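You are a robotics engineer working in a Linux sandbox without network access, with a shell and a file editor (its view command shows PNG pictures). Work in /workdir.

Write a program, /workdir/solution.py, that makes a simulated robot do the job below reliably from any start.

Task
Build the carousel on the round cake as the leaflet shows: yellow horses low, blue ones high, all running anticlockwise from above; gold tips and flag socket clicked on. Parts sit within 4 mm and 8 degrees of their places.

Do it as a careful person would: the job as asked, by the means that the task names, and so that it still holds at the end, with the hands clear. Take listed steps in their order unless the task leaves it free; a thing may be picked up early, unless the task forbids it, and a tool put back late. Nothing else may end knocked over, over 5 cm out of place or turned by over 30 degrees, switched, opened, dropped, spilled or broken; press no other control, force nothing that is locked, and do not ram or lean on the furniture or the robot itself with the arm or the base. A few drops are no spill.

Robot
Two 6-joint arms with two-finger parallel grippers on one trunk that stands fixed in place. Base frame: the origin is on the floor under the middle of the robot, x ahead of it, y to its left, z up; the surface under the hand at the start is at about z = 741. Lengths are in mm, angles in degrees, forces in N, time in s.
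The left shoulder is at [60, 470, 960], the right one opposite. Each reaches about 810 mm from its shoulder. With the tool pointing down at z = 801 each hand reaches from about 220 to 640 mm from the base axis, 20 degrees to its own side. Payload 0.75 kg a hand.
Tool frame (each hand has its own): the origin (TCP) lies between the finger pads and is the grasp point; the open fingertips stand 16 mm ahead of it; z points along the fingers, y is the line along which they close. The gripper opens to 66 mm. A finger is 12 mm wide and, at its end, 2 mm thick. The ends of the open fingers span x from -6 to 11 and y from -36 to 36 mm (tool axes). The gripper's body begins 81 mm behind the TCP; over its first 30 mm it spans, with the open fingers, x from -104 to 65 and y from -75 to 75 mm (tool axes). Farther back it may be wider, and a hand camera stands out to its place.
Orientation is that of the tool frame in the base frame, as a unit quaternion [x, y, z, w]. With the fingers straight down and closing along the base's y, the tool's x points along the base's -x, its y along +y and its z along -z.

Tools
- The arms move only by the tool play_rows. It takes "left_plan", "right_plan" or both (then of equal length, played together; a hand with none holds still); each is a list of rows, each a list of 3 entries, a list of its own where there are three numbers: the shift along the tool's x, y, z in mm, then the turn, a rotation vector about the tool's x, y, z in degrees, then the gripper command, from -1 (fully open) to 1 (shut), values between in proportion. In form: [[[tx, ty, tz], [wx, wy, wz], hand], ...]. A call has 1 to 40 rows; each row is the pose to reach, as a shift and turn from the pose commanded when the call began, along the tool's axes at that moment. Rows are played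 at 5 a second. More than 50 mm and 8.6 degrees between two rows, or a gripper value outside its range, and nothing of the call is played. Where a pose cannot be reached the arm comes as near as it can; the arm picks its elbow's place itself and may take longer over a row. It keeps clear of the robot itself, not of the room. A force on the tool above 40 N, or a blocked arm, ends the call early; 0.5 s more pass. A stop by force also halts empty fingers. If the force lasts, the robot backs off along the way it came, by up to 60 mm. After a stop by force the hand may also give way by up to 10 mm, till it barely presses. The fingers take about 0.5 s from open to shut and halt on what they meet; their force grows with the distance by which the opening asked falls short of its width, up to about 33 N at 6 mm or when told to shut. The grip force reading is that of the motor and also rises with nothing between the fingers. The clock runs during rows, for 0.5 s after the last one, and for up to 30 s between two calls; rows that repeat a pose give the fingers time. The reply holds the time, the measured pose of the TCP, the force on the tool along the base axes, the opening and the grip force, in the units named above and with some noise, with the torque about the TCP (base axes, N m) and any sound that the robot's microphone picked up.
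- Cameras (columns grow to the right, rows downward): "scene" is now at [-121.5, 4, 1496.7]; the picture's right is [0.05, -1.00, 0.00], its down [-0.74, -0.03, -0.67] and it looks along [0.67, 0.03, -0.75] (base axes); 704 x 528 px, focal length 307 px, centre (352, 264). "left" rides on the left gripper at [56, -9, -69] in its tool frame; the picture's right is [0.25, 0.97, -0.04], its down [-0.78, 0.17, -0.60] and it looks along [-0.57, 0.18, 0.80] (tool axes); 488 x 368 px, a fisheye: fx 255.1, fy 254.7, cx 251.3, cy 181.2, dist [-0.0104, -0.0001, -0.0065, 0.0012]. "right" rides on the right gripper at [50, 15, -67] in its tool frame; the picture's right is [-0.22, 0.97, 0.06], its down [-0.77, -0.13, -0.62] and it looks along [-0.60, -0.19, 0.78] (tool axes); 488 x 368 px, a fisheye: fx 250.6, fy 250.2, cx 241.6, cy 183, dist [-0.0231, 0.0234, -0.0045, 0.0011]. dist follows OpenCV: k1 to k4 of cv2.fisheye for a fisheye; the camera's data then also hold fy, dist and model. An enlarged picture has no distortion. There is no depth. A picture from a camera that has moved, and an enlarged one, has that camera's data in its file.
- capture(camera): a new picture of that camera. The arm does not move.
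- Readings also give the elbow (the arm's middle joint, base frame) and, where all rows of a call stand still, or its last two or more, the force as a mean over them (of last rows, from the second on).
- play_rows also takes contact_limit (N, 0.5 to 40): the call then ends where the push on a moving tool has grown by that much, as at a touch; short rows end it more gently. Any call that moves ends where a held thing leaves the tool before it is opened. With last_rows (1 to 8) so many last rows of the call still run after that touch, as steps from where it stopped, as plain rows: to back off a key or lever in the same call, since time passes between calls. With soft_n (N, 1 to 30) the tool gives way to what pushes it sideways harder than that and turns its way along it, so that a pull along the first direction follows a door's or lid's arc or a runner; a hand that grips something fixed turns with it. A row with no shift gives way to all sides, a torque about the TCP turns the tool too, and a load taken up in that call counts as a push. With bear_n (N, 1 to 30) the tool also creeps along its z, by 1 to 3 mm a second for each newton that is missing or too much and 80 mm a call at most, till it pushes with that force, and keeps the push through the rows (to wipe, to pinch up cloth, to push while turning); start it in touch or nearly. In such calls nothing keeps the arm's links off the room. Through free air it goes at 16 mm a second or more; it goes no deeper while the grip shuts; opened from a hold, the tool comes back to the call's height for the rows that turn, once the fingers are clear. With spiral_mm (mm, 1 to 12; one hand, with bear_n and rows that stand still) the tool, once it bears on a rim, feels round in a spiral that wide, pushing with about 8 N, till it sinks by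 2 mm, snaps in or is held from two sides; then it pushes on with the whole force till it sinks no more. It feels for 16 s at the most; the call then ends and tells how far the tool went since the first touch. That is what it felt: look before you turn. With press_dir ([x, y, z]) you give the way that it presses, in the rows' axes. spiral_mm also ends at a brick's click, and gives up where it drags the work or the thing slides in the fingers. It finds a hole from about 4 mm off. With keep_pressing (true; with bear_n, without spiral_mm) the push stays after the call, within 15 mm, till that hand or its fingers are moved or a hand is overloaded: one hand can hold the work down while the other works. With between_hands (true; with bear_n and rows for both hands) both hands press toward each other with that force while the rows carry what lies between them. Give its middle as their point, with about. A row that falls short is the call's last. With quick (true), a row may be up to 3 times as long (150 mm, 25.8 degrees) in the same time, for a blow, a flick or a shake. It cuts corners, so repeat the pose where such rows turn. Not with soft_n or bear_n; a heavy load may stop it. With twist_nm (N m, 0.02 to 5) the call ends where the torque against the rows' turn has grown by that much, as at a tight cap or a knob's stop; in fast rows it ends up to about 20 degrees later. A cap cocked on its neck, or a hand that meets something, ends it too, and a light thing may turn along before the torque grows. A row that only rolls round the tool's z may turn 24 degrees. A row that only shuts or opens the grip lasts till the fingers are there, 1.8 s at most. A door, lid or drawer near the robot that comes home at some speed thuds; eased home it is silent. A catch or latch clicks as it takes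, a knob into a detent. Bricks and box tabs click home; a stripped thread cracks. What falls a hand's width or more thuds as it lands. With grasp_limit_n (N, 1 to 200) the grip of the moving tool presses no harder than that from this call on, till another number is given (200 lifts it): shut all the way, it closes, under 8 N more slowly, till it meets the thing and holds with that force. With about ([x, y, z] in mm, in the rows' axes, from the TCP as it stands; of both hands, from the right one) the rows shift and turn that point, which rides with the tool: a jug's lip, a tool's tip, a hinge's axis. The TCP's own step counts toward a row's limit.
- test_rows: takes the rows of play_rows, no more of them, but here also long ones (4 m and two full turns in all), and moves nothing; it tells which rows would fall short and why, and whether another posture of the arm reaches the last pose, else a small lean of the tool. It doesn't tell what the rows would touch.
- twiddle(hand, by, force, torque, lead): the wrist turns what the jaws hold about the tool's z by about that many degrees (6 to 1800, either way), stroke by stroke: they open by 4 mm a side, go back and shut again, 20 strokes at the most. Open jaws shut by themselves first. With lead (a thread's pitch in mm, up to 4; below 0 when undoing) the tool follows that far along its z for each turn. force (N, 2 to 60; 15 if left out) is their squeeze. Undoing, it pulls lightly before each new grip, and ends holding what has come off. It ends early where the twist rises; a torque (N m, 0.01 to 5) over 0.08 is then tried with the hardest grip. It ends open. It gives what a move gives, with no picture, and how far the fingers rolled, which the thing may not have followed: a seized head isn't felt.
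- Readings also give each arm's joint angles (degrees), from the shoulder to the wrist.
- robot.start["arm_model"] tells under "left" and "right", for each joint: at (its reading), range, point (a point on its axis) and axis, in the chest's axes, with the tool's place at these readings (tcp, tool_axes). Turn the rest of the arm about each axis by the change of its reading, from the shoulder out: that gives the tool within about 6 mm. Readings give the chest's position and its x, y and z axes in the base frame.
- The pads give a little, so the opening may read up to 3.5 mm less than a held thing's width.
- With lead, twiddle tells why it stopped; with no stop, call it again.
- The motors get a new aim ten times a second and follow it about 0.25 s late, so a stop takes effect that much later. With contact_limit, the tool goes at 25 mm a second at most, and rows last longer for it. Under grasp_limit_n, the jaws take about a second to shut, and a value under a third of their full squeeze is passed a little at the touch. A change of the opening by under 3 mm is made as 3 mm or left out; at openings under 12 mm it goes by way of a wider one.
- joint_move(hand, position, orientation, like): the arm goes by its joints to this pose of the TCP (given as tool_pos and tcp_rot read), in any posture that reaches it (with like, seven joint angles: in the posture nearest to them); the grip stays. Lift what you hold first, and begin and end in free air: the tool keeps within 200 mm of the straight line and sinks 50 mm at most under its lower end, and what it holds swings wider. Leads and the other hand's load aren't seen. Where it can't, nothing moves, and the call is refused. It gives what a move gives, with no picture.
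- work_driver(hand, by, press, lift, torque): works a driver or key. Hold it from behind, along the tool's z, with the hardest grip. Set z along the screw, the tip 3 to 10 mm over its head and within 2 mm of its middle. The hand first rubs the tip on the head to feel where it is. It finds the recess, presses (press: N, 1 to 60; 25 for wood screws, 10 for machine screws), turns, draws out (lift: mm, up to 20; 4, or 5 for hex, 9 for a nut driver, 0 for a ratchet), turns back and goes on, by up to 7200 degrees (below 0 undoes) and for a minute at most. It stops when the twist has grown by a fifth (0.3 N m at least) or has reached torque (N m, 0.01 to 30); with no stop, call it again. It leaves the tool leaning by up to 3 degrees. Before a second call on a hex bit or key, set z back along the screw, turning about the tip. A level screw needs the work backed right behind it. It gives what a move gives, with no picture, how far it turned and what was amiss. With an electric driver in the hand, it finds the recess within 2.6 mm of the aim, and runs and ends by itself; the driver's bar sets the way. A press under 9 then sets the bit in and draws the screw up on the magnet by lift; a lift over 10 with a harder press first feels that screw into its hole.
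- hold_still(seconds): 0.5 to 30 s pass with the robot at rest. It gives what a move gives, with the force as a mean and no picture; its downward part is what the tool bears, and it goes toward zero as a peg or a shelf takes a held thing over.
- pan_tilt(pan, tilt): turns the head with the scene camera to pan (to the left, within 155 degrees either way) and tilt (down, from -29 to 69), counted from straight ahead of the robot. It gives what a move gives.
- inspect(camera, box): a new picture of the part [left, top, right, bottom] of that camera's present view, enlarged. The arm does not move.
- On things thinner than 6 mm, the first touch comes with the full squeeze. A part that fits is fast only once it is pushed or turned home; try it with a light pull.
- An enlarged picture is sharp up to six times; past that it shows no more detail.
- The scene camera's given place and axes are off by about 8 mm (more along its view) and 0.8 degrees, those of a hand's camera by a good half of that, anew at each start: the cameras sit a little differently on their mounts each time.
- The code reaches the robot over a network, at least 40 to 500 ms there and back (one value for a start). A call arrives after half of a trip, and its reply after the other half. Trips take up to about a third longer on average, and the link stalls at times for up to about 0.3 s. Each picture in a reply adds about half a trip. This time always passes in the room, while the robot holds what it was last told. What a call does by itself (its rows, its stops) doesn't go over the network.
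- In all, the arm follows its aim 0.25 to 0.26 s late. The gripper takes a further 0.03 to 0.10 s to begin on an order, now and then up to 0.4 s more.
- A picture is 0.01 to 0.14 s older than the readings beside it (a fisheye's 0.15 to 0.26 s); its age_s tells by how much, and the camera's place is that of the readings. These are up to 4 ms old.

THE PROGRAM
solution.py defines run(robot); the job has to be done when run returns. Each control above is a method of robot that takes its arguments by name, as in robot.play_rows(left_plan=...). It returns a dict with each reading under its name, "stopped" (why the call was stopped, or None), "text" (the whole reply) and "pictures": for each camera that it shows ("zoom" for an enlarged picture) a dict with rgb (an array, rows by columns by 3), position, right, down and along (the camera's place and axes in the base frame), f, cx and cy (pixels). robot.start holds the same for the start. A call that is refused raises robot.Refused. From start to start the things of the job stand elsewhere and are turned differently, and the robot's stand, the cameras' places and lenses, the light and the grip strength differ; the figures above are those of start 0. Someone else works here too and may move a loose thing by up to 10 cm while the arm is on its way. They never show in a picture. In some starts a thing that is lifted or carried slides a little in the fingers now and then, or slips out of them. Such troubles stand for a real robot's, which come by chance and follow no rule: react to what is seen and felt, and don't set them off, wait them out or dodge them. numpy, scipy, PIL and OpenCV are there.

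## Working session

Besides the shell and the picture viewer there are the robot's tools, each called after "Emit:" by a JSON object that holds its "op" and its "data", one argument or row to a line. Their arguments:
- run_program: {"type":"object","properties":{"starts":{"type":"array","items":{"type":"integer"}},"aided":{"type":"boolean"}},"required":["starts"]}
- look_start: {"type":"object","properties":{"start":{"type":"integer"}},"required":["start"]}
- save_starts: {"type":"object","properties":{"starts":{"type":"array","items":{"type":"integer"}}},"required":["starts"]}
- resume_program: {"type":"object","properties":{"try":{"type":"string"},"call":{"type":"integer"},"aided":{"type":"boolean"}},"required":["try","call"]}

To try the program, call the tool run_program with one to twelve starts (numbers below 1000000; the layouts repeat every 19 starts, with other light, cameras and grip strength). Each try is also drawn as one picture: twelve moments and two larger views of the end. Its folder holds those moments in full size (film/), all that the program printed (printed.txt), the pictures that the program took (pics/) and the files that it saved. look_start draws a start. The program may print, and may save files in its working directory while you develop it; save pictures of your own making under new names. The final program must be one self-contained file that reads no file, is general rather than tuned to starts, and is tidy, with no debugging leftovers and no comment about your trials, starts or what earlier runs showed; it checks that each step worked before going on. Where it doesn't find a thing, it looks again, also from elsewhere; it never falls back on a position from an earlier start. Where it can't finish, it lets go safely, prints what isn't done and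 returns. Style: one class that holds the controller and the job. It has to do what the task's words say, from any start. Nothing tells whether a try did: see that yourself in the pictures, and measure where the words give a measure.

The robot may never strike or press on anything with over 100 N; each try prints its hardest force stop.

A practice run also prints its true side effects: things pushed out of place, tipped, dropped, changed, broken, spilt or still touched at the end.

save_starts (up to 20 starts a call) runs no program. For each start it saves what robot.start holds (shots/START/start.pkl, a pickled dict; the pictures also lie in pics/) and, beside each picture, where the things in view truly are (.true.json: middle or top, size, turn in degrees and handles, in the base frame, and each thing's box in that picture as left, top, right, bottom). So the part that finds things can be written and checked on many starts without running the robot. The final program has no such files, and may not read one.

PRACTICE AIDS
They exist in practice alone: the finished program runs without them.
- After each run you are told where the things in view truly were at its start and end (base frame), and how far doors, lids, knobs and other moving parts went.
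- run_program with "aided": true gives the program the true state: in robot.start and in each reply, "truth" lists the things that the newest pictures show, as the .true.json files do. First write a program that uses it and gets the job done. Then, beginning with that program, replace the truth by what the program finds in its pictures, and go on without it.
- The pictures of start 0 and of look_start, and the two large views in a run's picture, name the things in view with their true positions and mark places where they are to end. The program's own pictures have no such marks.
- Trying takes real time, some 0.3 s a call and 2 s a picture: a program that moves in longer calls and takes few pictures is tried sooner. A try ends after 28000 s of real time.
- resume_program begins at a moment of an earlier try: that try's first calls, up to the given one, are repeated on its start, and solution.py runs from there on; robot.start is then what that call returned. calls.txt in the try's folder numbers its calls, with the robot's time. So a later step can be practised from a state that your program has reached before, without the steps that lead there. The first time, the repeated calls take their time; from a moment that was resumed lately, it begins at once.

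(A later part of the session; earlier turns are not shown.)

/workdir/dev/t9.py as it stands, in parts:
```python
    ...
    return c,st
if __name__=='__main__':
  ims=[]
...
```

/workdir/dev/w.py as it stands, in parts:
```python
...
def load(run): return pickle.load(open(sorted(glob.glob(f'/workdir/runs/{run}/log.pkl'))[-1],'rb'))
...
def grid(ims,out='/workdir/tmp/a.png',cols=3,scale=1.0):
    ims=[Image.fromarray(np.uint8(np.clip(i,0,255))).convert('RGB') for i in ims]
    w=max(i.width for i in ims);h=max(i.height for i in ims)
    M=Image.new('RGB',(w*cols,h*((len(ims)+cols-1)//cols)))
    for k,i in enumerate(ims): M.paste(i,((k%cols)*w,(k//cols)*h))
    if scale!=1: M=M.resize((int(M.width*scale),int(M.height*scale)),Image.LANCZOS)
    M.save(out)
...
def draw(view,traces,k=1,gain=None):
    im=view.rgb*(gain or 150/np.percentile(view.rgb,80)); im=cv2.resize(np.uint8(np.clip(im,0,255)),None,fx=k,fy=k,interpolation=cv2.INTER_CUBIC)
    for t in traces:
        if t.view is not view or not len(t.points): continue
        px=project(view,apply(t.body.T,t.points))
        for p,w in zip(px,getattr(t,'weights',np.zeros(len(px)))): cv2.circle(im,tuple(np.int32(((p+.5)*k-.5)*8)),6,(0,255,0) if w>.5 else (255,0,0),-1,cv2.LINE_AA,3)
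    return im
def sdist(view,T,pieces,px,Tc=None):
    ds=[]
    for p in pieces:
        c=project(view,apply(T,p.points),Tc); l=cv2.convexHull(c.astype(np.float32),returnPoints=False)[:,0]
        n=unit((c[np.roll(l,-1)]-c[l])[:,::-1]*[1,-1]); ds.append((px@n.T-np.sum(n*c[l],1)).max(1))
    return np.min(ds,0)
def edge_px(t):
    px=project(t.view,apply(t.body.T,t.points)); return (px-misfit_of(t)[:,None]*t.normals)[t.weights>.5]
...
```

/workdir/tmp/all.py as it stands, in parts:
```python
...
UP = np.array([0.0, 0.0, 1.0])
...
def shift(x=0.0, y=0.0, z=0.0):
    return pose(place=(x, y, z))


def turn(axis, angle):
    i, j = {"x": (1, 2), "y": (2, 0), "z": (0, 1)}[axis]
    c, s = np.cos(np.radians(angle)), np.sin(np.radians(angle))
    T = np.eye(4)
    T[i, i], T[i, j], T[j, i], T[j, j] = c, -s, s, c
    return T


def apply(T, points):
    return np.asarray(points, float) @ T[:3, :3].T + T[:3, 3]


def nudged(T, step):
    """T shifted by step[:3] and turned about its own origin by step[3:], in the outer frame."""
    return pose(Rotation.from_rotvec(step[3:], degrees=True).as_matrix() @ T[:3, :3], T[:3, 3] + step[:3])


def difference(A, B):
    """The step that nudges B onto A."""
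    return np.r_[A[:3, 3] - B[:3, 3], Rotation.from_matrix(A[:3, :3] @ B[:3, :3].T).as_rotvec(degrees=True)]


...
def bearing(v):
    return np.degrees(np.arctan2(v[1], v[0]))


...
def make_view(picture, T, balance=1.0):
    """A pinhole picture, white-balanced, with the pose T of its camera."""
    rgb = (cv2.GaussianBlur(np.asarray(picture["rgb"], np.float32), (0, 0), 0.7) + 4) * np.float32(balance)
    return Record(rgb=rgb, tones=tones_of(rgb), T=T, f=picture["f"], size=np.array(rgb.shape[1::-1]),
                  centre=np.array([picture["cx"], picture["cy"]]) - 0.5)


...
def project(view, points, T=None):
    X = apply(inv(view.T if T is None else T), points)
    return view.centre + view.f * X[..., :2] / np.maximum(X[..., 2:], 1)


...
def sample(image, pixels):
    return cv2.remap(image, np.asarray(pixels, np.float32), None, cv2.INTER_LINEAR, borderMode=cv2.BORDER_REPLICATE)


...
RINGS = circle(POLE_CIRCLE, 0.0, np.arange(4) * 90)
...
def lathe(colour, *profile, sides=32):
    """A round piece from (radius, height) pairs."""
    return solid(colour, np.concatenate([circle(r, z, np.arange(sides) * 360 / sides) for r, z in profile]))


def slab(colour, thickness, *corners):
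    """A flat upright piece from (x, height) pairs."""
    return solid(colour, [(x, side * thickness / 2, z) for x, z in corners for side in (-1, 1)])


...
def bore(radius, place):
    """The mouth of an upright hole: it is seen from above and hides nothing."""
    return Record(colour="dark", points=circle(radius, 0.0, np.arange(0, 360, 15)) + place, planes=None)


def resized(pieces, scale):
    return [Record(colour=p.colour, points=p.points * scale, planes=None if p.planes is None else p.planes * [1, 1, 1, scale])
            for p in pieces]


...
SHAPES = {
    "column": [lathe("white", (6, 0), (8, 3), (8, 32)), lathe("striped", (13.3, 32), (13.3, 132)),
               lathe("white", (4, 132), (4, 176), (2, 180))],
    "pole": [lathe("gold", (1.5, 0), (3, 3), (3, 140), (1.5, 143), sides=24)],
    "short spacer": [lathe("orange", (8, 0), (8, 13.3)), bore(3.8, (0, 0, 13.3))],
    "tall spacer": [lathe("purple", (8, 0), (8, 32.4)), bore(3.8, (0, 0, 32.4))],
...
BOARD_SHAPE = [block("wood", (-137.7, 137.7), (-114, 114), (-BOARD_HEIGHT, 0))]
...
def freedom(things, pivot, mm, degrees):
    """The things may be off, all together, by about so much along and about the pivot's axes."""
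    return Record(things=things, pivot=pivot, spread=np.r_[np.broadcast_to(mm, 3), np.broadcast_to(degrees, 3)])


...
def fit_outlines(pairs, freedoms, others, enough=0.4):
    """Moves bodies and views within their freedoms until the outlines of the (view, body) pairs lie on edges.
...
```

Emit:
{"op": "run_program", "data": {
  "starts": [27],
  "aided": true
}}

```text
start 27: the program ran to its end; ended at 385 s after 174 calls; force stops 0; side effects: none; picture: runs/014_start27/film.png
truly, at the start (base frame, mm): round mint cake middle [510.0, -9.0, 769.0], turned 178.0 degrees; striped column middle [361.0, -254.0, 825.0], turned 87.0 degrees; carousel pole middle [671.0, 396.0, 807.0], turned -99.0 degrees; short spacer middle [569.0, 346.0, 762.0], turned 170.0 degrees; sugar horse middle [466.0, 395.0, 777.0], turned -94.0 degrees; carousel pole middle [663.0, 337.0, 807.0], turned -72.0 degrees; tall spacer middle [580.0, 402.0, 771.0], turned 155.0 degrees; sugar horse middle [509.0, 391.0, 777.0], turned 79.0 degrees; carousel pole middle [654.0, 282.0, 807.0], turned -65.0 degrees; short spacer middle [594.0, 288.0, 762.0], turned -141.0 degrees; sugar horse middle [491.0, 269.0, 777.0], turned 119.0 degrees; carousel pole middle [639.0, 228.0, 807.0], turned -90.0 degrees; tall spacer middle [566.0, 263.0, 771.0], turned -178.0 degrees; sugar horse middle [437.0, 288.0, 777.0], turned -84.0 degrees; carousel canopy middle [471.0, -336.0, 776.0], turned -79.0 degrees; sugar flag middle [345.0, -417.0, 762.0], turned -83.0 degrees
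truly, at the end (base frame, mm): round mint cake middle [510.0, -9.0, 769.0], turned 178.0 degrees; striped column middle [361.0, -254.0, 825.0], turned 87.0 degrees; carousel pole middle [671.0, 396.0, 807.0], turned -99.0 degrees; short spacer middle [569.0, 346.0, 762.0], turned 170.0 degrees; sugar horse middle [466.0, 395.0, 777.0], turned -94.0 degrees; carousel pole middle [663.0, 337.0, 807.0], turned -72.0 degrees; tall spacer middle [580.0, 402.0, 771.0], turned 155.0 degrees; sugar horse middle [509.0, 391.0, 777.0], turned 79.0 degrees; carousel pole middle [654.0, 282.0, 807.0], turned -65.0 degrees; short spacer middle [594.0, 288.0, 762.0], turned -141.0 degrees; sugar horse middle [491.0, 269.0, 777.0], turned 119.0 degrees; carousel pole middle [639.0, 228.0, 807.0], turned -90.0 degrees; tall spacer middle [566.0, 263.0, 771.0], turned -178.0 degrees; sugar horse middle [437.0, 288.0, 777.0], turned -84.0 degrees; carousel canopy middle [471.0, -336.0, 776.0], turned -79.0 degrees; sugar flag middle [345.0, -417.0, 762.0], turned -83.0 degrees
0.9895846620267357 0.9913793103448276 [517.53  -4.34 801.07]
['pole', 'pole', 'pole', 'pole', 'column', 'flag', 'canopy', 'blue horse', 'blue horse', 'yellow horse', 'yellow horse', 'socket', 'tall spacer', 'tall spacer', 'short spacer', 'short spacer', 'tip', 'tip', 'tip', 'tip']
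column [(-60, 15, 190), (-25, 15, 190), (15, 50, 190), (60, 15, 190)] 121.1
tip [(-60, 15, 139), (-25, 45, 199), (15, 50, 139), (60, 15, 139)] 150.8
socket [(-60, 15, 146), (-25, 25, 206), (15, 50, 146), (60, 15, 146)] 181.3
flag [(-60, 15, 149), (-25, 35, 209), (15, 50, 149), (60, 15, 149)] 212.5
canopy [(-60, 15, 181), (-25, 15, 181), (15, 50, 181), (60, 15, 181)] 239.4
blue horse [(-60, 15, 154), (-25, 15, 154), (15, 50, 154), (60, 15, 154)] 262.2
yellow horse [(-60, 15, 154), (-25, 15, 154), (15, 50, 154), (60, 15, 154)] 284.8
short spacer [(-60, 15, 139), (-25, 15, 139), (15, 50, 139), (60, 15, 139)] 307.4
tall spacer [(-60, 15, 144), (-25, 15, 144), (15, 50, 144), (60, 15, 144)] 330.9
pole [(-60, 15, 176), (-25, 15, 176), (15, 50, 176), (60, 15, 176)] 352.0
True
True
True
```

```bash
cd /workdir/dev && cat > v2.py <<'E'
from w import *
L=load('014_start27')
ks=sys.argv[1].split(',')
grid([k['v'][0]['rgb'] for t,k in L if (t=='part' and k['kind'] in ks) or t in ks],cols=4,scale=float(sys.argv[2]) if len(sys.argv)>2 else .8)
E
python v2.py tip,socket,flag
```

```text
(no output)
```

View /workdir/tmp/a.png

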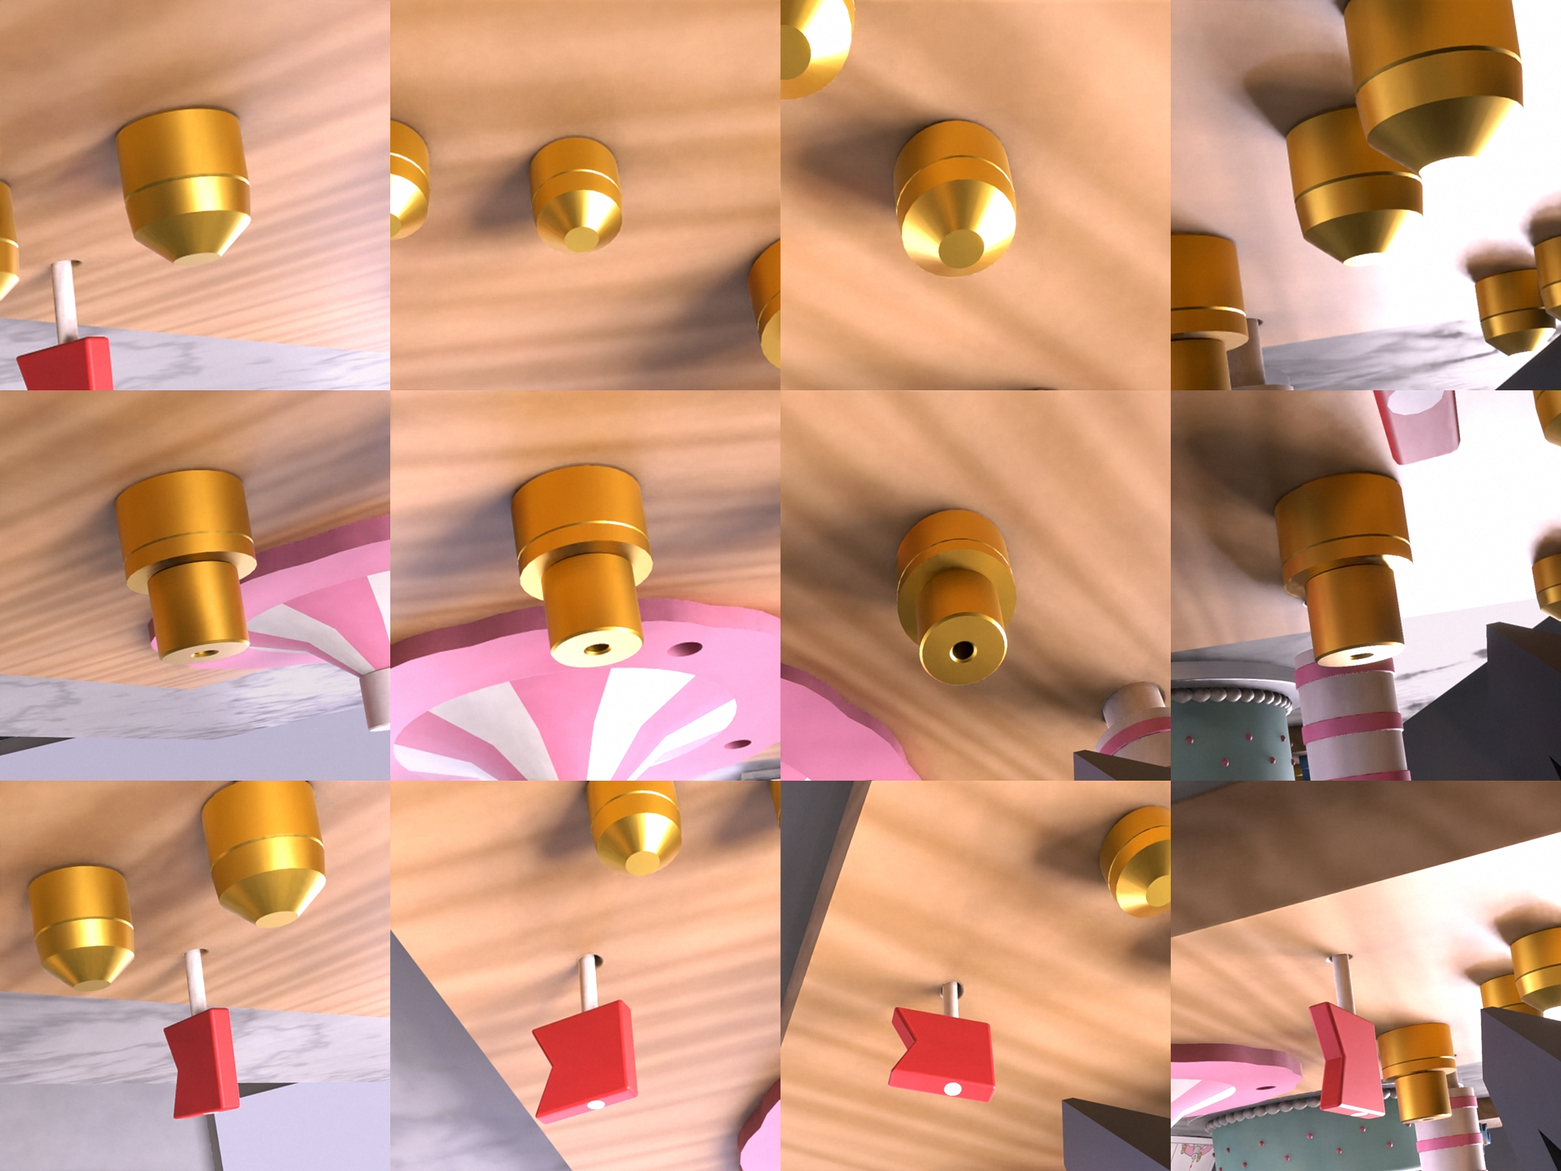

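```bash
cd /workdir/dev && python v2.py "column,canopy,blue horse,yellow horse" .72
```

```text
(no output)
```

View /workdir/tmp/a.png

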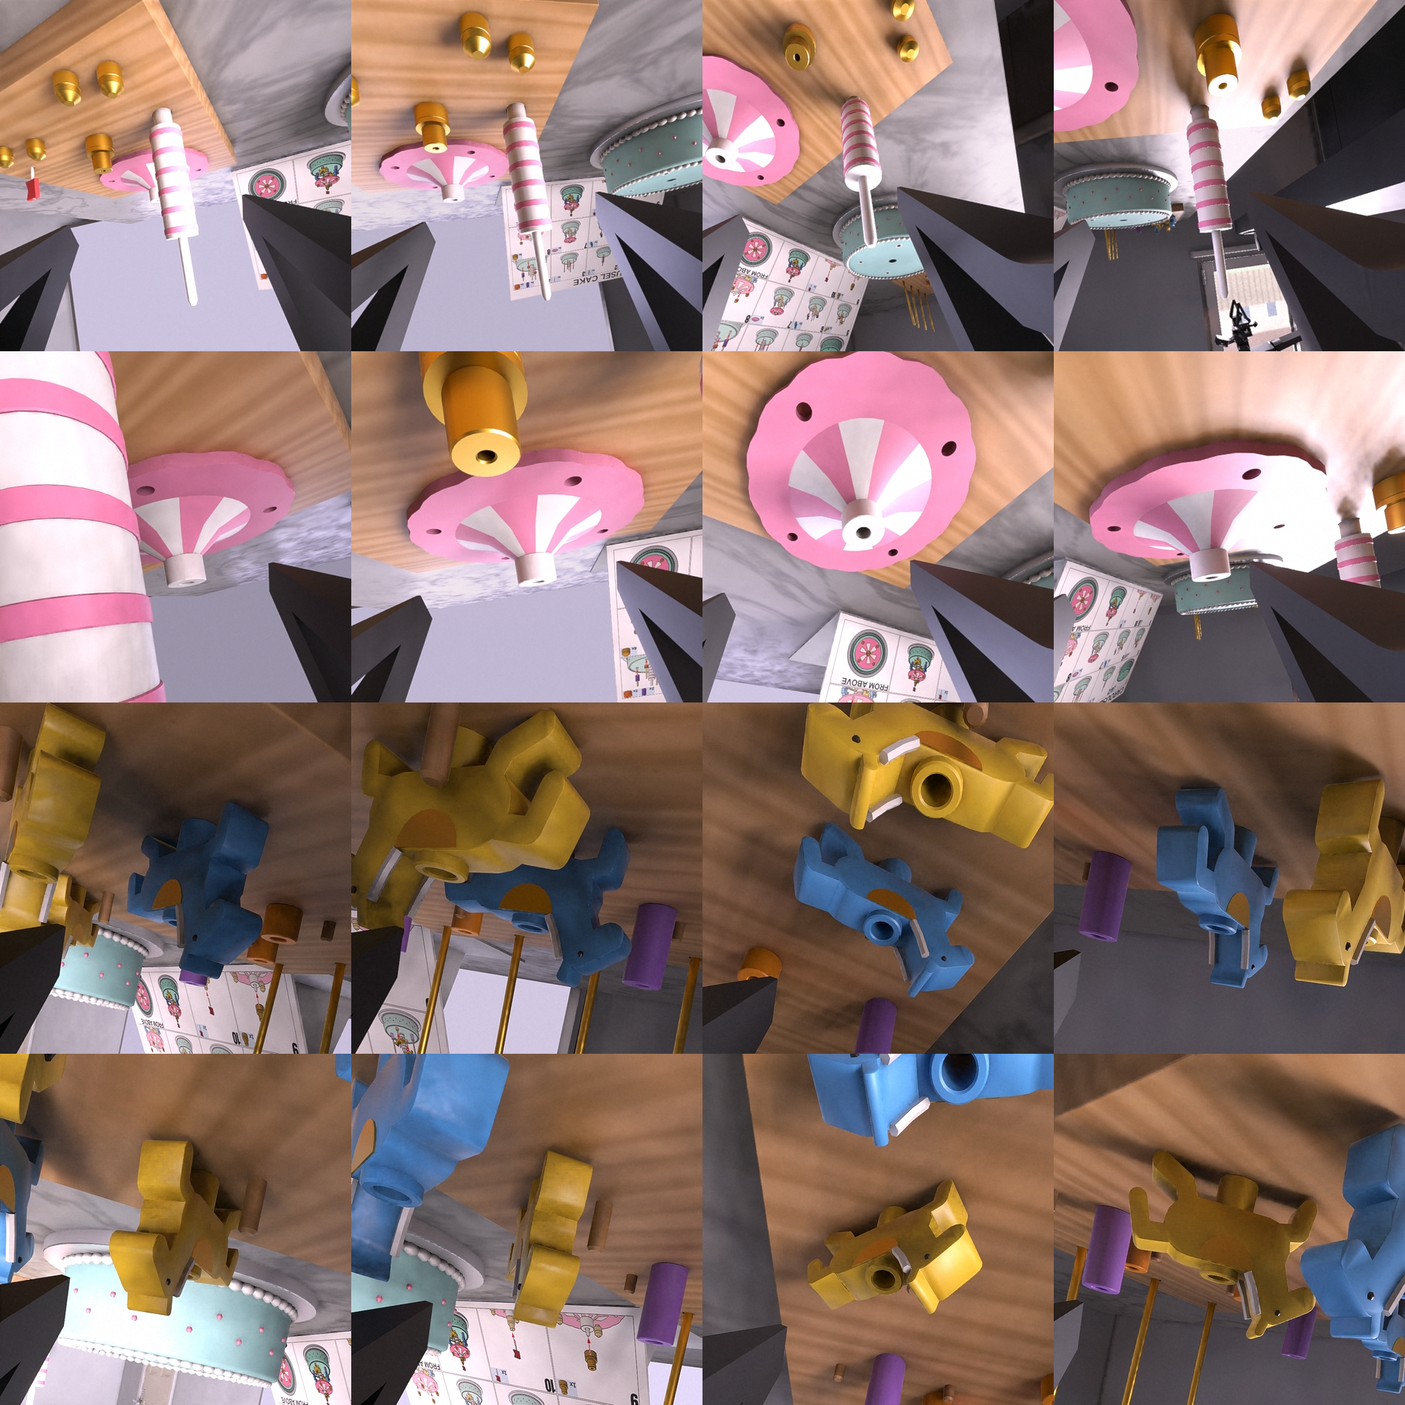

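```bash
cd /workdir/dev && cat > f1.py <<'E'
from w import *
L=load('014_start27'); cal=L[0][1]; sc=cal['scale']; boards=L[1][1]['boards']; lvl=boards[0][2,3]
def views(kind): return [make_view(*k['v']) for t,k in L if t=='part' and k['kind']==kind],[k for t,k in L if t=='part' and k['kind']==kind]
def fitshape(kind,mk,p0,prior=2.,free=(1,1,1,0,0,0),T=None,its=4,use=None,sub=2):
    V,K=views(kind); T=K[0]['T'] if T is None else T; p=np.array(p0,float); p0=p.copy()
    if use: V=[V[i] for i in use]; K=[K[i] for i in use]
    others=[Record(T=Tp,pieces=resized(SHAPES[k],sc)) for k,Tp in L[1][1]['parts'] if norm(Tp-K[0]['T'])>1e-6]+[Record(T=b@shift(z=-1),pieces=resized(BOARD_SHAPE,sc)) for b in boards if kind in('pole','flag','column')]
    T0=[v.T for v in V]; body=Record(T=T,pieces=None); free=np.array(free,float)
    for it in range(its):
        body.pieces=resized(mk(p),sc)
        for v,t in zip(V,T0): v.T=t
        tr,_=fit_outlines([(v,body) for v in V],[freedom([body],body.T,free[:3]*(2 if it==0 else .7),free[3:]*(3 if it==0 else 1))]+[freedom([v],v.T,.6,.15) for v in V],others,.15)
        E=[edge_px(t)[::sub] if t.quality>.15 else np.zeros((0,2)) for t in tr]; n=len(p); Tb=body.T
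        # split bore points
        def f(x):
            P=resized(mk(x[:n]),sc); Tn=nudged(Tb,x[n:n+6]*free); o=[]
            for i,(v,e) in enumerate(zip(V,E)):
                d=x[n+6+6*i:n+12+6*i]; Tc=nudged(T0[i],d); k=norm(Tc[:3,3]-Tn[:3,3])/v.f
                s=sdist(v,Tn,[q for q in P if q.planes is not None],e,Tc)
                for q in P:
                    if q.planes is None: b=sdist(v,Tn,[q],e,Tc); s=np.where(abs(b)<abs(s),b,s)
                o+=[s*k/.25,d/([.5]*3+[.15]*3)]
            return np.concatenate(o+[(x[:n]-p0)/prior,x[n:n+6]/5])
        x=np.r_[p,np.zeros(6),np.concatenate([difference(v.T,t) for v,t in zip(V,T0)])]
        so=least_squares(f,x,loss='soft_l1',max_nfev=6,diff_step=None,x_scale=1.,jac=lambda x:(lambda f0:np.array([(f(x+d)-f0)/1e-3 for d in np.eye(len(x))*1e-3]).T)(f(x)))
        p=so.x[:n]; body.T=nudged(Tb,so.x[n:n+6]*free)
    print(kind,p,'q',np.array([t.quality for t in tr]),'rms %.2f'%(so.fun.std()*.25),'z-lvl %.2f'%(body.T[2,3]-lvl),'moved',difference(body.T,K[0]['T']))
    print('   cams',np.array([norm(d[:3]) for d in so.x[n+6:].reshape(-1,6)]),np.array([norm(d[3:]) for d in so.x[n+6:].reshape(-1,6)]))
    return p,body.T,[draw(v,tr) for v in V]
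if __name__=='__main__':
  ims=[]
  ims+=fitshape('tip',lambda p:[lathe('gold',(p[0],0),(p[0],p[1]),(p[2],p[3]))],[8,13.5,3,19])[2]
  ims+=fitshape('socket',lambda p:[lathe('gold',(p[0],0),(p[0],p[1])),lathe('gold',(p[2],p[1]),(p[2],p[3])),bore(p[4],(0,0,p[3]))],[13,18,9,38,2.3])[2]
  ims+=fitshape('short spacer',lambda p:[lathe('orange',(p[0],0),(p[0],p[1])),bore(p[2],(0,0,p[1]))],[8,13.3,3.8])[2]
  ims+=fitshape('tall spacer',lambda p:[lathe('purple',(p[0],0),(p[0],p[1])),bore(p[2],(0,0,p[1]))],[8,32.3,3.8])[2]
  grid(ims,cols=4,scale=.7)
E
time python f1.py
```

```text
tip [ 7.49 11.55  2.54 18.68] q [0.68 0.8  0.76 0.55] rms 0.10 z-lvl -0.79 moved [ 0.21 -1.12 -0.78  0.    0.    0.  ]
   cams [0.25 0.19 0.44 0.15] [0.06 0.07 0.1  0.03]
socket [12.33 15.48  8.49 37.83  2.05] q [0.59 0.57 0.61 0.64] rms 0.13 z-lvl -0.96 moved [ 0.9  -0.06 -0.95  0.    0.    0.  ]
   cams [0.56 0.46 0.71 0.21] [0.13 0.17 0.09 0.07]
short spacer [ 8.13 12.28  3.58] q [0.39 0.68 0.95 0.  ] rms 0.11 z-lvl -0.69 moved [ 1.05 -0.09 -0.68  0.    0.    0.  ]
   cams [1.7  0.25 0.5  0.  ] [0.18 0.05 0.07 0.  ]
tall spacer [ 8.1  31.45  3.58] q [0.82 0.94 0.99 1.  ] rms 0.07 z-lvl -0.04 moved [ 1.49 -0.28 -0.04  0.    0.    0.  ]
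   cams [0.56 0.58 0.8  0.61] [0.11 0.04 0.1  0.13]
real	0m8.634s
user	0m8.312s
sys	0m0.123s
```

View /workdir/tmp/a.png

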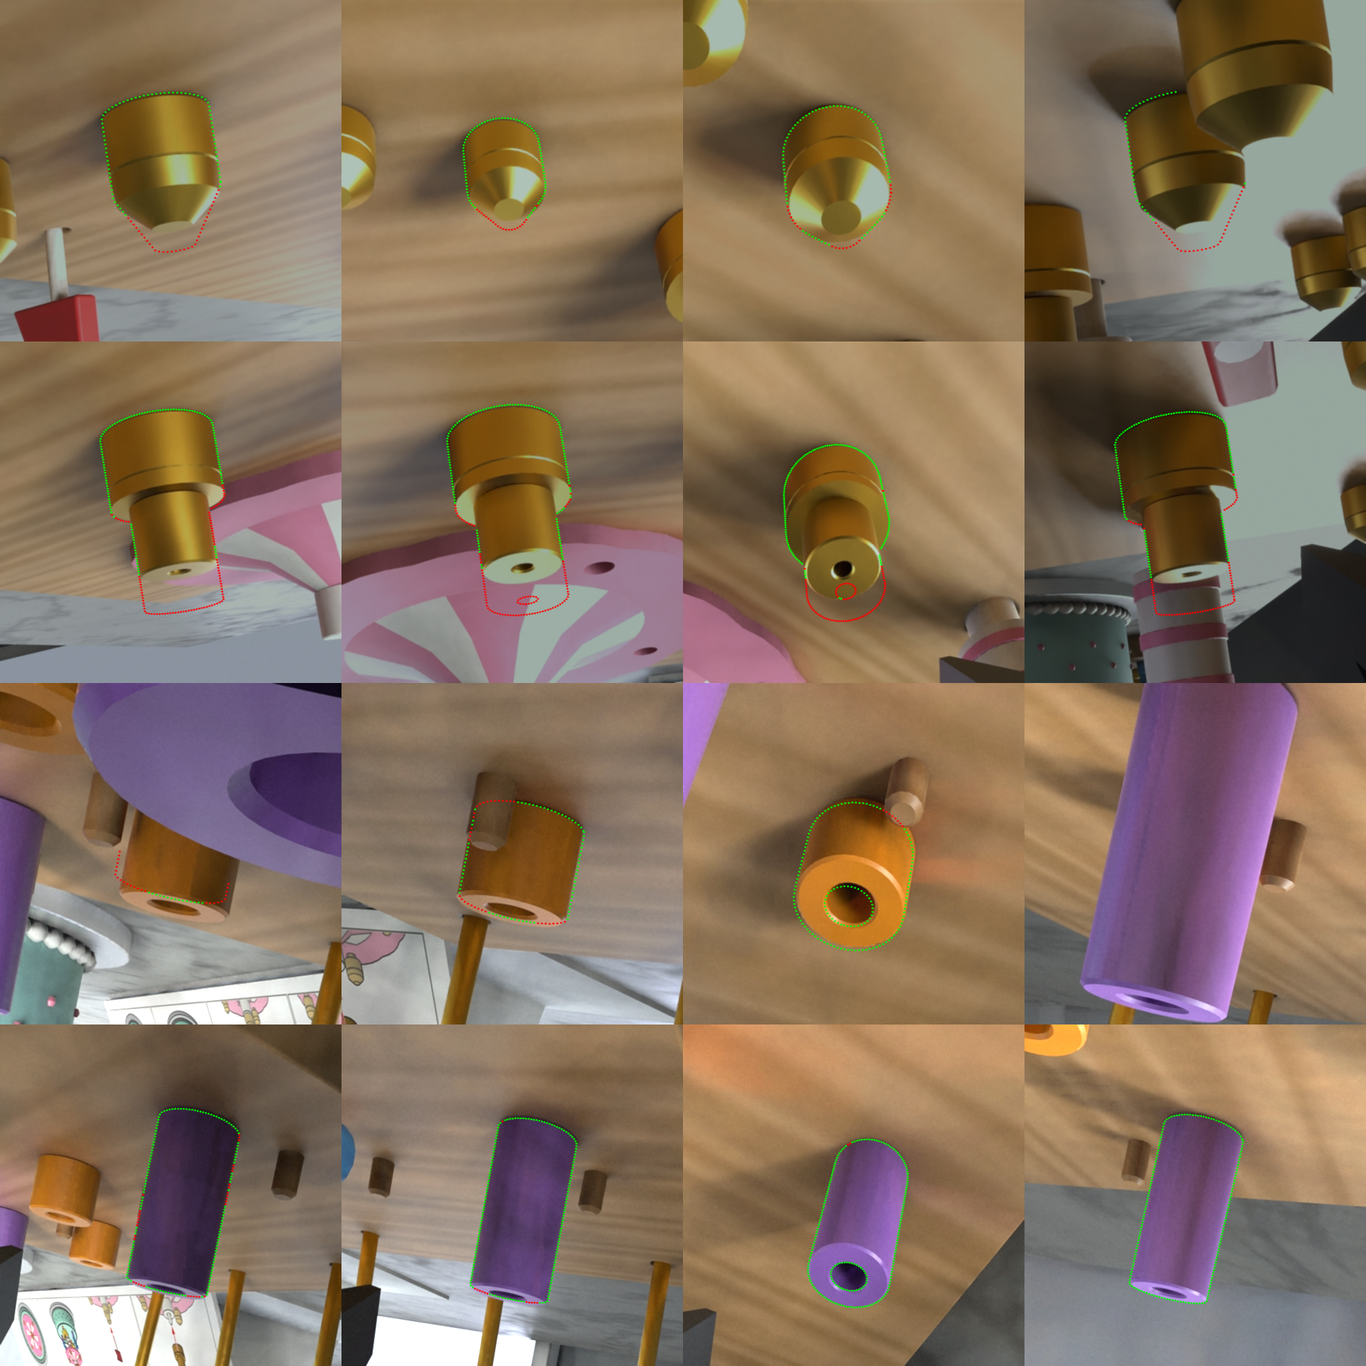

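```bash
cd /workdir/dev && cat > f2.py <<'E'
from f1 import *
fitshape('tip',lambda p:[lathe('gold',(p[0],0),(p[0],p[1]),(p[2],p[3]))],[7.5,11.5,2.8,16.1])
fitshape('socket',lambda p:[lathe('gold',(p[0],0),(p[0],p[1])),lathe('gold',(p[2],p[1]),(p[2],p[3])),bore(p[4],(0,0,p[3]))],[12.3,15.3,8.5,32.3,2.1])
fitshape('short spacer',lambda p:[lathe('orange',(p[0]-.5,0),(p[0],.5),(p[0],p[1]-.5),(p[0]-.5,p[1])),bore(p[2],(0,0,p[1]-.6))],[8.1,13.3,3.6],use=[1,2])
fitshape('tall spacer',lambda p:[lathe('purple',(p[0]-.5,0),(p[0],.5),(p[0],p[1]-.5),(p[0]-.5,p[1])),bore(p[2],(0,0,p[1]-.6))],[8.1,32.3,3.6])
ims=[]
ims+=fitshape('column',lambda p:[lathe("white", (6, 0), (p[0], 3), (p[0], p[1])), lathe("striped", (p[2], p[1]), (p[2], p[3])),lathe("white", (p[4], p[3]), (p[4], p[5]), (p[6], 180))],[8.5,28.5,13.3,128,3.8,176,2],free=(1,1,1,1,1,0))[2]
ims+=fitshape('canopy',lambda p:[lathe("pink", (p[0], 0), (p[0], p[1]), sides=48), lathe("striped", (p[2], p[1]), (p[3], p[4])), lathe("white", (p[5], p[4]), (p[5], p[6])),
               bore(p[7], (0, 0, p[6])), *[bore(p[8], ring + p[1] * UP) for ring in RINGS]],[75,6,47,11,30,10.5,42,4.4,4.2],free=(1,1,1,0,0,1))[2]
ims+=fitshape('pole',lambda p:[lathe("gold", (p[1], 0), (p[0], p[2]), (p[0], 143-p[2]), (p[1], 143), sides=24)],[2.9,1.5,3],free=(1,1,1,1,1,0))[2]
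V,K=views('flag'); best=None
for yaw in (0,180):
  r=fitshape('flag',lambda p:[lathe("white", (1, 0), (p[0], 2), (p[0], p[1]), sides=16), slab("red", p[5], (p[2], p[1]), (p[3], p[1]), (p[4], (p[1]+53)/2), (p[2], (p[1]+53)/2)),slab("red", p[5], (p[2], 53), (p[3], 53), (p[4], (p[1]+53)/2), (p[2], (p[1]+53)/2))],[1.8,34,-8,14,9,4.8],free=(1,1,1,1,1,3),T=K[0]['T']@turn('z',yaw))
  ims+=r[2][1:3]
grid(ims,cols=4,scale=.7)
E
time python f2.py
```

```text
tip [ 7.47 11.67  4.6  14.55] q [0.9  0.93 0.84 0.81] rms 0.11 z-lvl -0.76 moved [ 0.32 -1.24 -0.76  0.    0.    0.  ]
   cams [0.3  0.18 0.41 0.14] [0.07 0.06 0.09 0.03]
socket [12.34 15.32  8.46 29.95  2.1 ] q [0.72 0.7  0.99 0.75] rms 0.14 z-lvl -0.93 moved [ 0.73  0.27 -0.92  0.    0.    0.  ]
   cams [0.65 0.63 0.93 0.18] [0.16 0.15 0.13 0.11]
short spacer [ 8.09 13.4   3.6 ] q [0.56 0.93] rms 0.08 z-lvl -0.40 moved [ 0.84  0.09 -0.4   0.    0.    0.  ]
   cams [0.16 0.16] [0.03 0.03]
tall spacer [ 8.11 31.9   3.6 ] q [0.81 0.93 0.98 1.  ] rms 0.09 z-lvl -0.03 moved [ 1.41 -0.38 -0.03  0.    0.    0.  ]
   cams [0.82 0.73 1.16 0.39] [0.14 0.08 0.12 0.08]
column [  8.39  28.71  13.55 126.61   3.8  177.29   2.77] q [0.82 0.82 0.93 0.75] rms 0.46 z-lvl -20.92 moved [-1.69 -0.66 -1.99  0.25  0.87 -0.  ]
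   cams [0.48 0.9  0.89 0.43] [0.4  0.29 0.22 0.03]
canopy [75.93  5.77 39.94  8.47 31.52 13.32 41.9   4.64  4.24] q [0.94 0.86 0.95 0.71] rms 0.46 z-lvl -0.80 moved [ 1.1  -0.83 -0.81  0.    0.    0.2 ]
   cams [0.44 0.42 0.42 1.02] [0.35 0.39 0.24 0.17]
pole [2.68 1.42 2.32] q [0.99 1.   1.   1.  ] rms 0.23 z-lvl -19.77 moved [ 1.11  1.87 -0.81  0.05 -0.1   0.  ]
   cams [0.23 1.9  1.04 1.4 ] [0.31 0.02 0.12 0.3 ]
flag [ 1.51 34.57 -9.65  7.86  7.76  4.85] q [0.76 0.82 0.77 0.67] rms 0.24 z-lvl -20.35 moved [-0.7  -1.72 -1.42  1.64  5.45 -5.01]
   cams [0.48 1.67 4.62 0.58] [0.23 0.37 0.27 0.09]
flag [ 1.48 34.21 -7.81 12.72  8.14  4.45] q [0.84 0.88 0.93 0.82] rms 0.23 z-lvl -20.21 moved [ -0.31  -1.51  -1.27  -7.2   -8.51 173.66]
   cams [0.46 1.9  5.35 0.49] [0.14 0.29 1.13 0.14]
real	0m21.372s
user	0m20.938s
sys	0m0.152s
```

View /workdir/tmp/a.png

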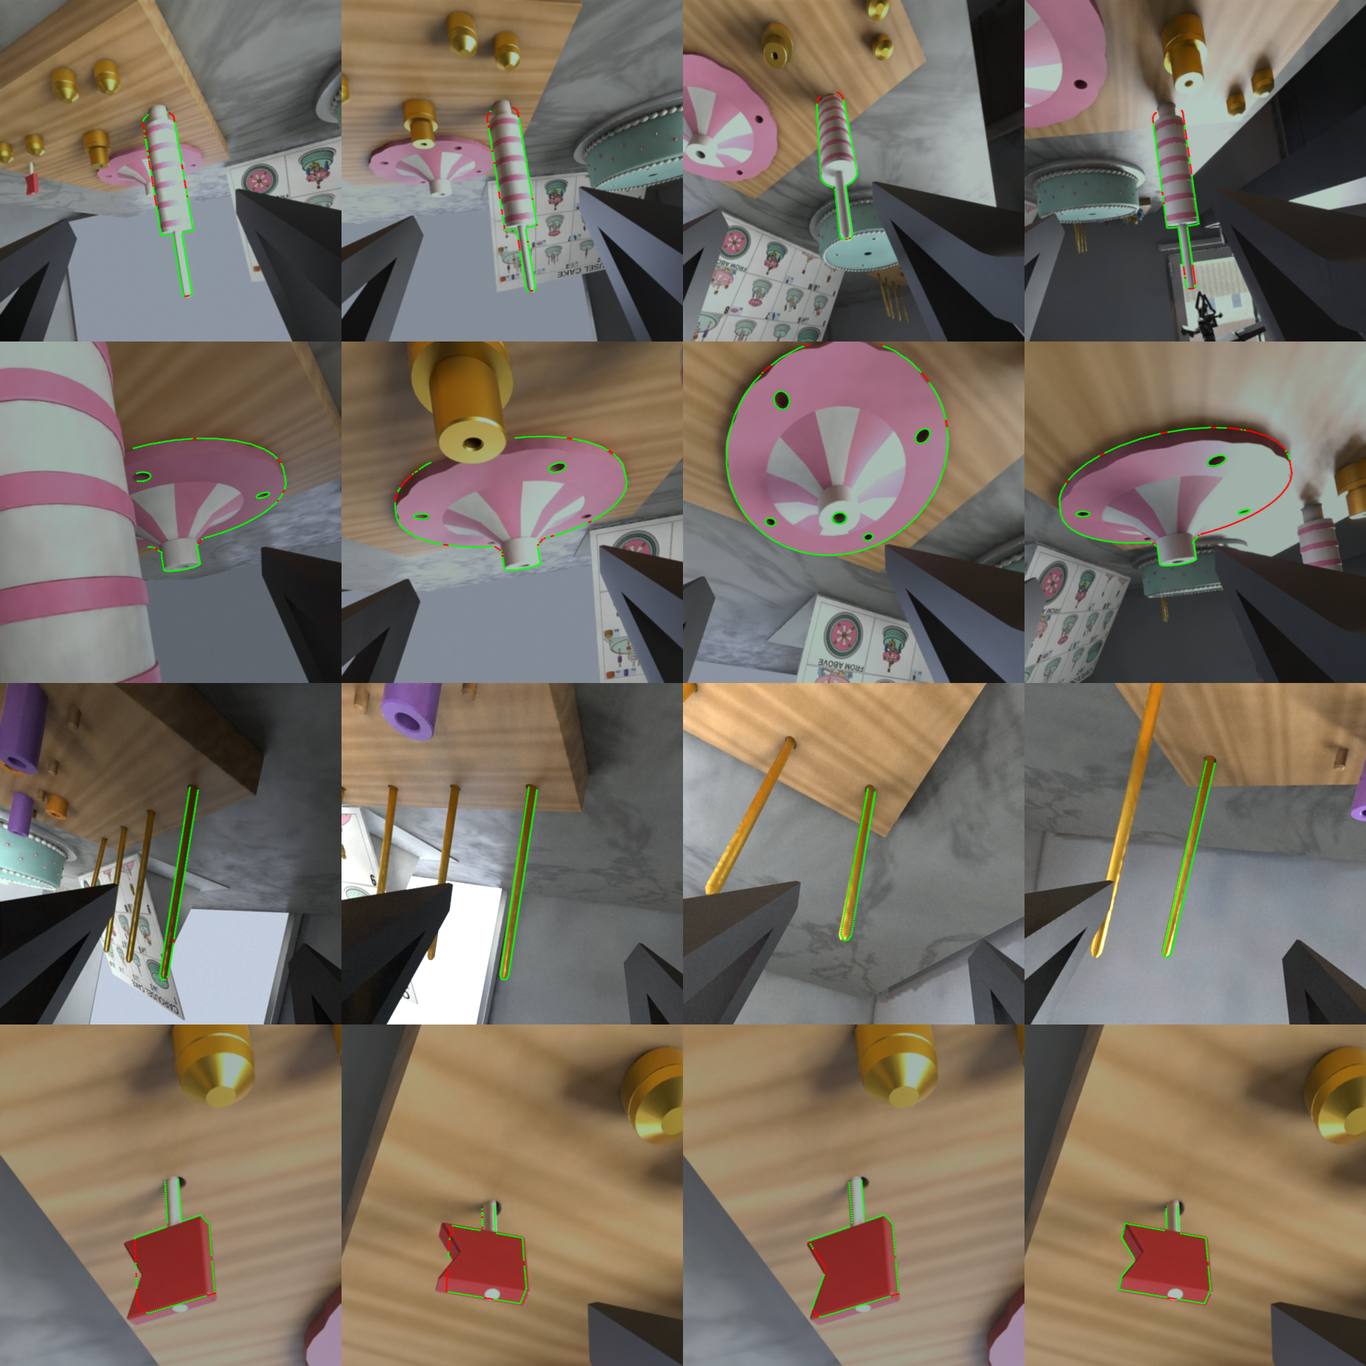

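```bash
cd /workdir/dev && cat >> w.py <<'E'
def rect(v,T,xs,zs,k,facing=True,y=0,tick=5,gain=None):
    if facing:
        e=apply(inv(T),v.T[:3,3]); T=T@turn('z',bearing(e)+90)
    X,Z=np.meshgrid(np.arange(xs[0],xs[1],1/k),np.arange(zs[1],zs[0],-1/k))
    im=sample(v.rgb,project(v,apply(T,np.dstack([X,0*X+y,Z])))); im=np.uint8(np.clip(im*(gain or 170/np.percentile(im,85)),0,255)); o=im.copy()
    for g in range(-200,200,tick):
        u=int(round((g-xs[0])*k)); w=int(round((zs[1]-g)*k))
        if 0<=u<im.shape[1]: o[::3,u]=(0,255,255); cv2.putText(o,str(g),(u+1,10),0,.35,(0,0,255))
        if 0<=w<im.shape[0]: o[w,::3]=(0,255,255); cv2.putText(o,str(g),(0,w-1),0,.35,(0,0,255))
    return o
E
cat > f3.py <<'E'
from f1 import *
ims=[]
V,K=views('tip'); T=nudged(K[0]['T'],np.r_[.3,-1.2,-.78,0,0,0]); ims+=[rect(V[i],T,(-11,11),(-3,19),20,tick=2) for i in(0,1)]
V,K=views('socket'); T=nudged(K[0]['T'],np.r_[.8,.1,-.93,0,0,0]); ims+=[rect(V[i],T,(-20,20),(-4,36),11) for i in(0,)]
V,K=views('column'); T=nudged(K[0]['T'],np.r_[-1.69,-0.66,-1.,0.25,0.87,0]); ims+=[rect(V[1],T,(-22,22),(10,54),10),rect(V[1],T,(-37,37),(115,188),6)]
V,K=views('canopy'); T=nudged(K[0]['T'],np.r_[1.1,-.83,-.8,0,0,0]); ims+=[rect(V[1],T,(-25,85),(-30,80),4,tick=10)]
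V,K=views('flag'); T=nudged(K[0]['T'],np.r_[-0.7,-1.72,-1.42,1.64,5.45,-5.01])@turn('z',180); ims+=[rect(V[1],T,(-16,21),(19,56),12,False,2.4*np.sign(apply(inv(T),V[1].T[:3,3])[1]))]
V,K=views('yellow horse'); T=K[0]['T']; ims+=[rect(V[3],T,(-37,37),(-10,63),6,False,5.7*np.sign(apply(inv(T),V[3].T[:3,3])[1]))]
V,K=views('blue horse'); T=K[0]['T']; ims+=[rect(V[2],T,(-37,37),(-10,63),6,False,5.7*np.sign(apply(inv(T),V[2].T[:3,3])[1]))]
grid(ims,cols=3)
E
time python f3.py
```

```text
real	0m1.739s
user	0m1.530s
sys	0m0.125s
```

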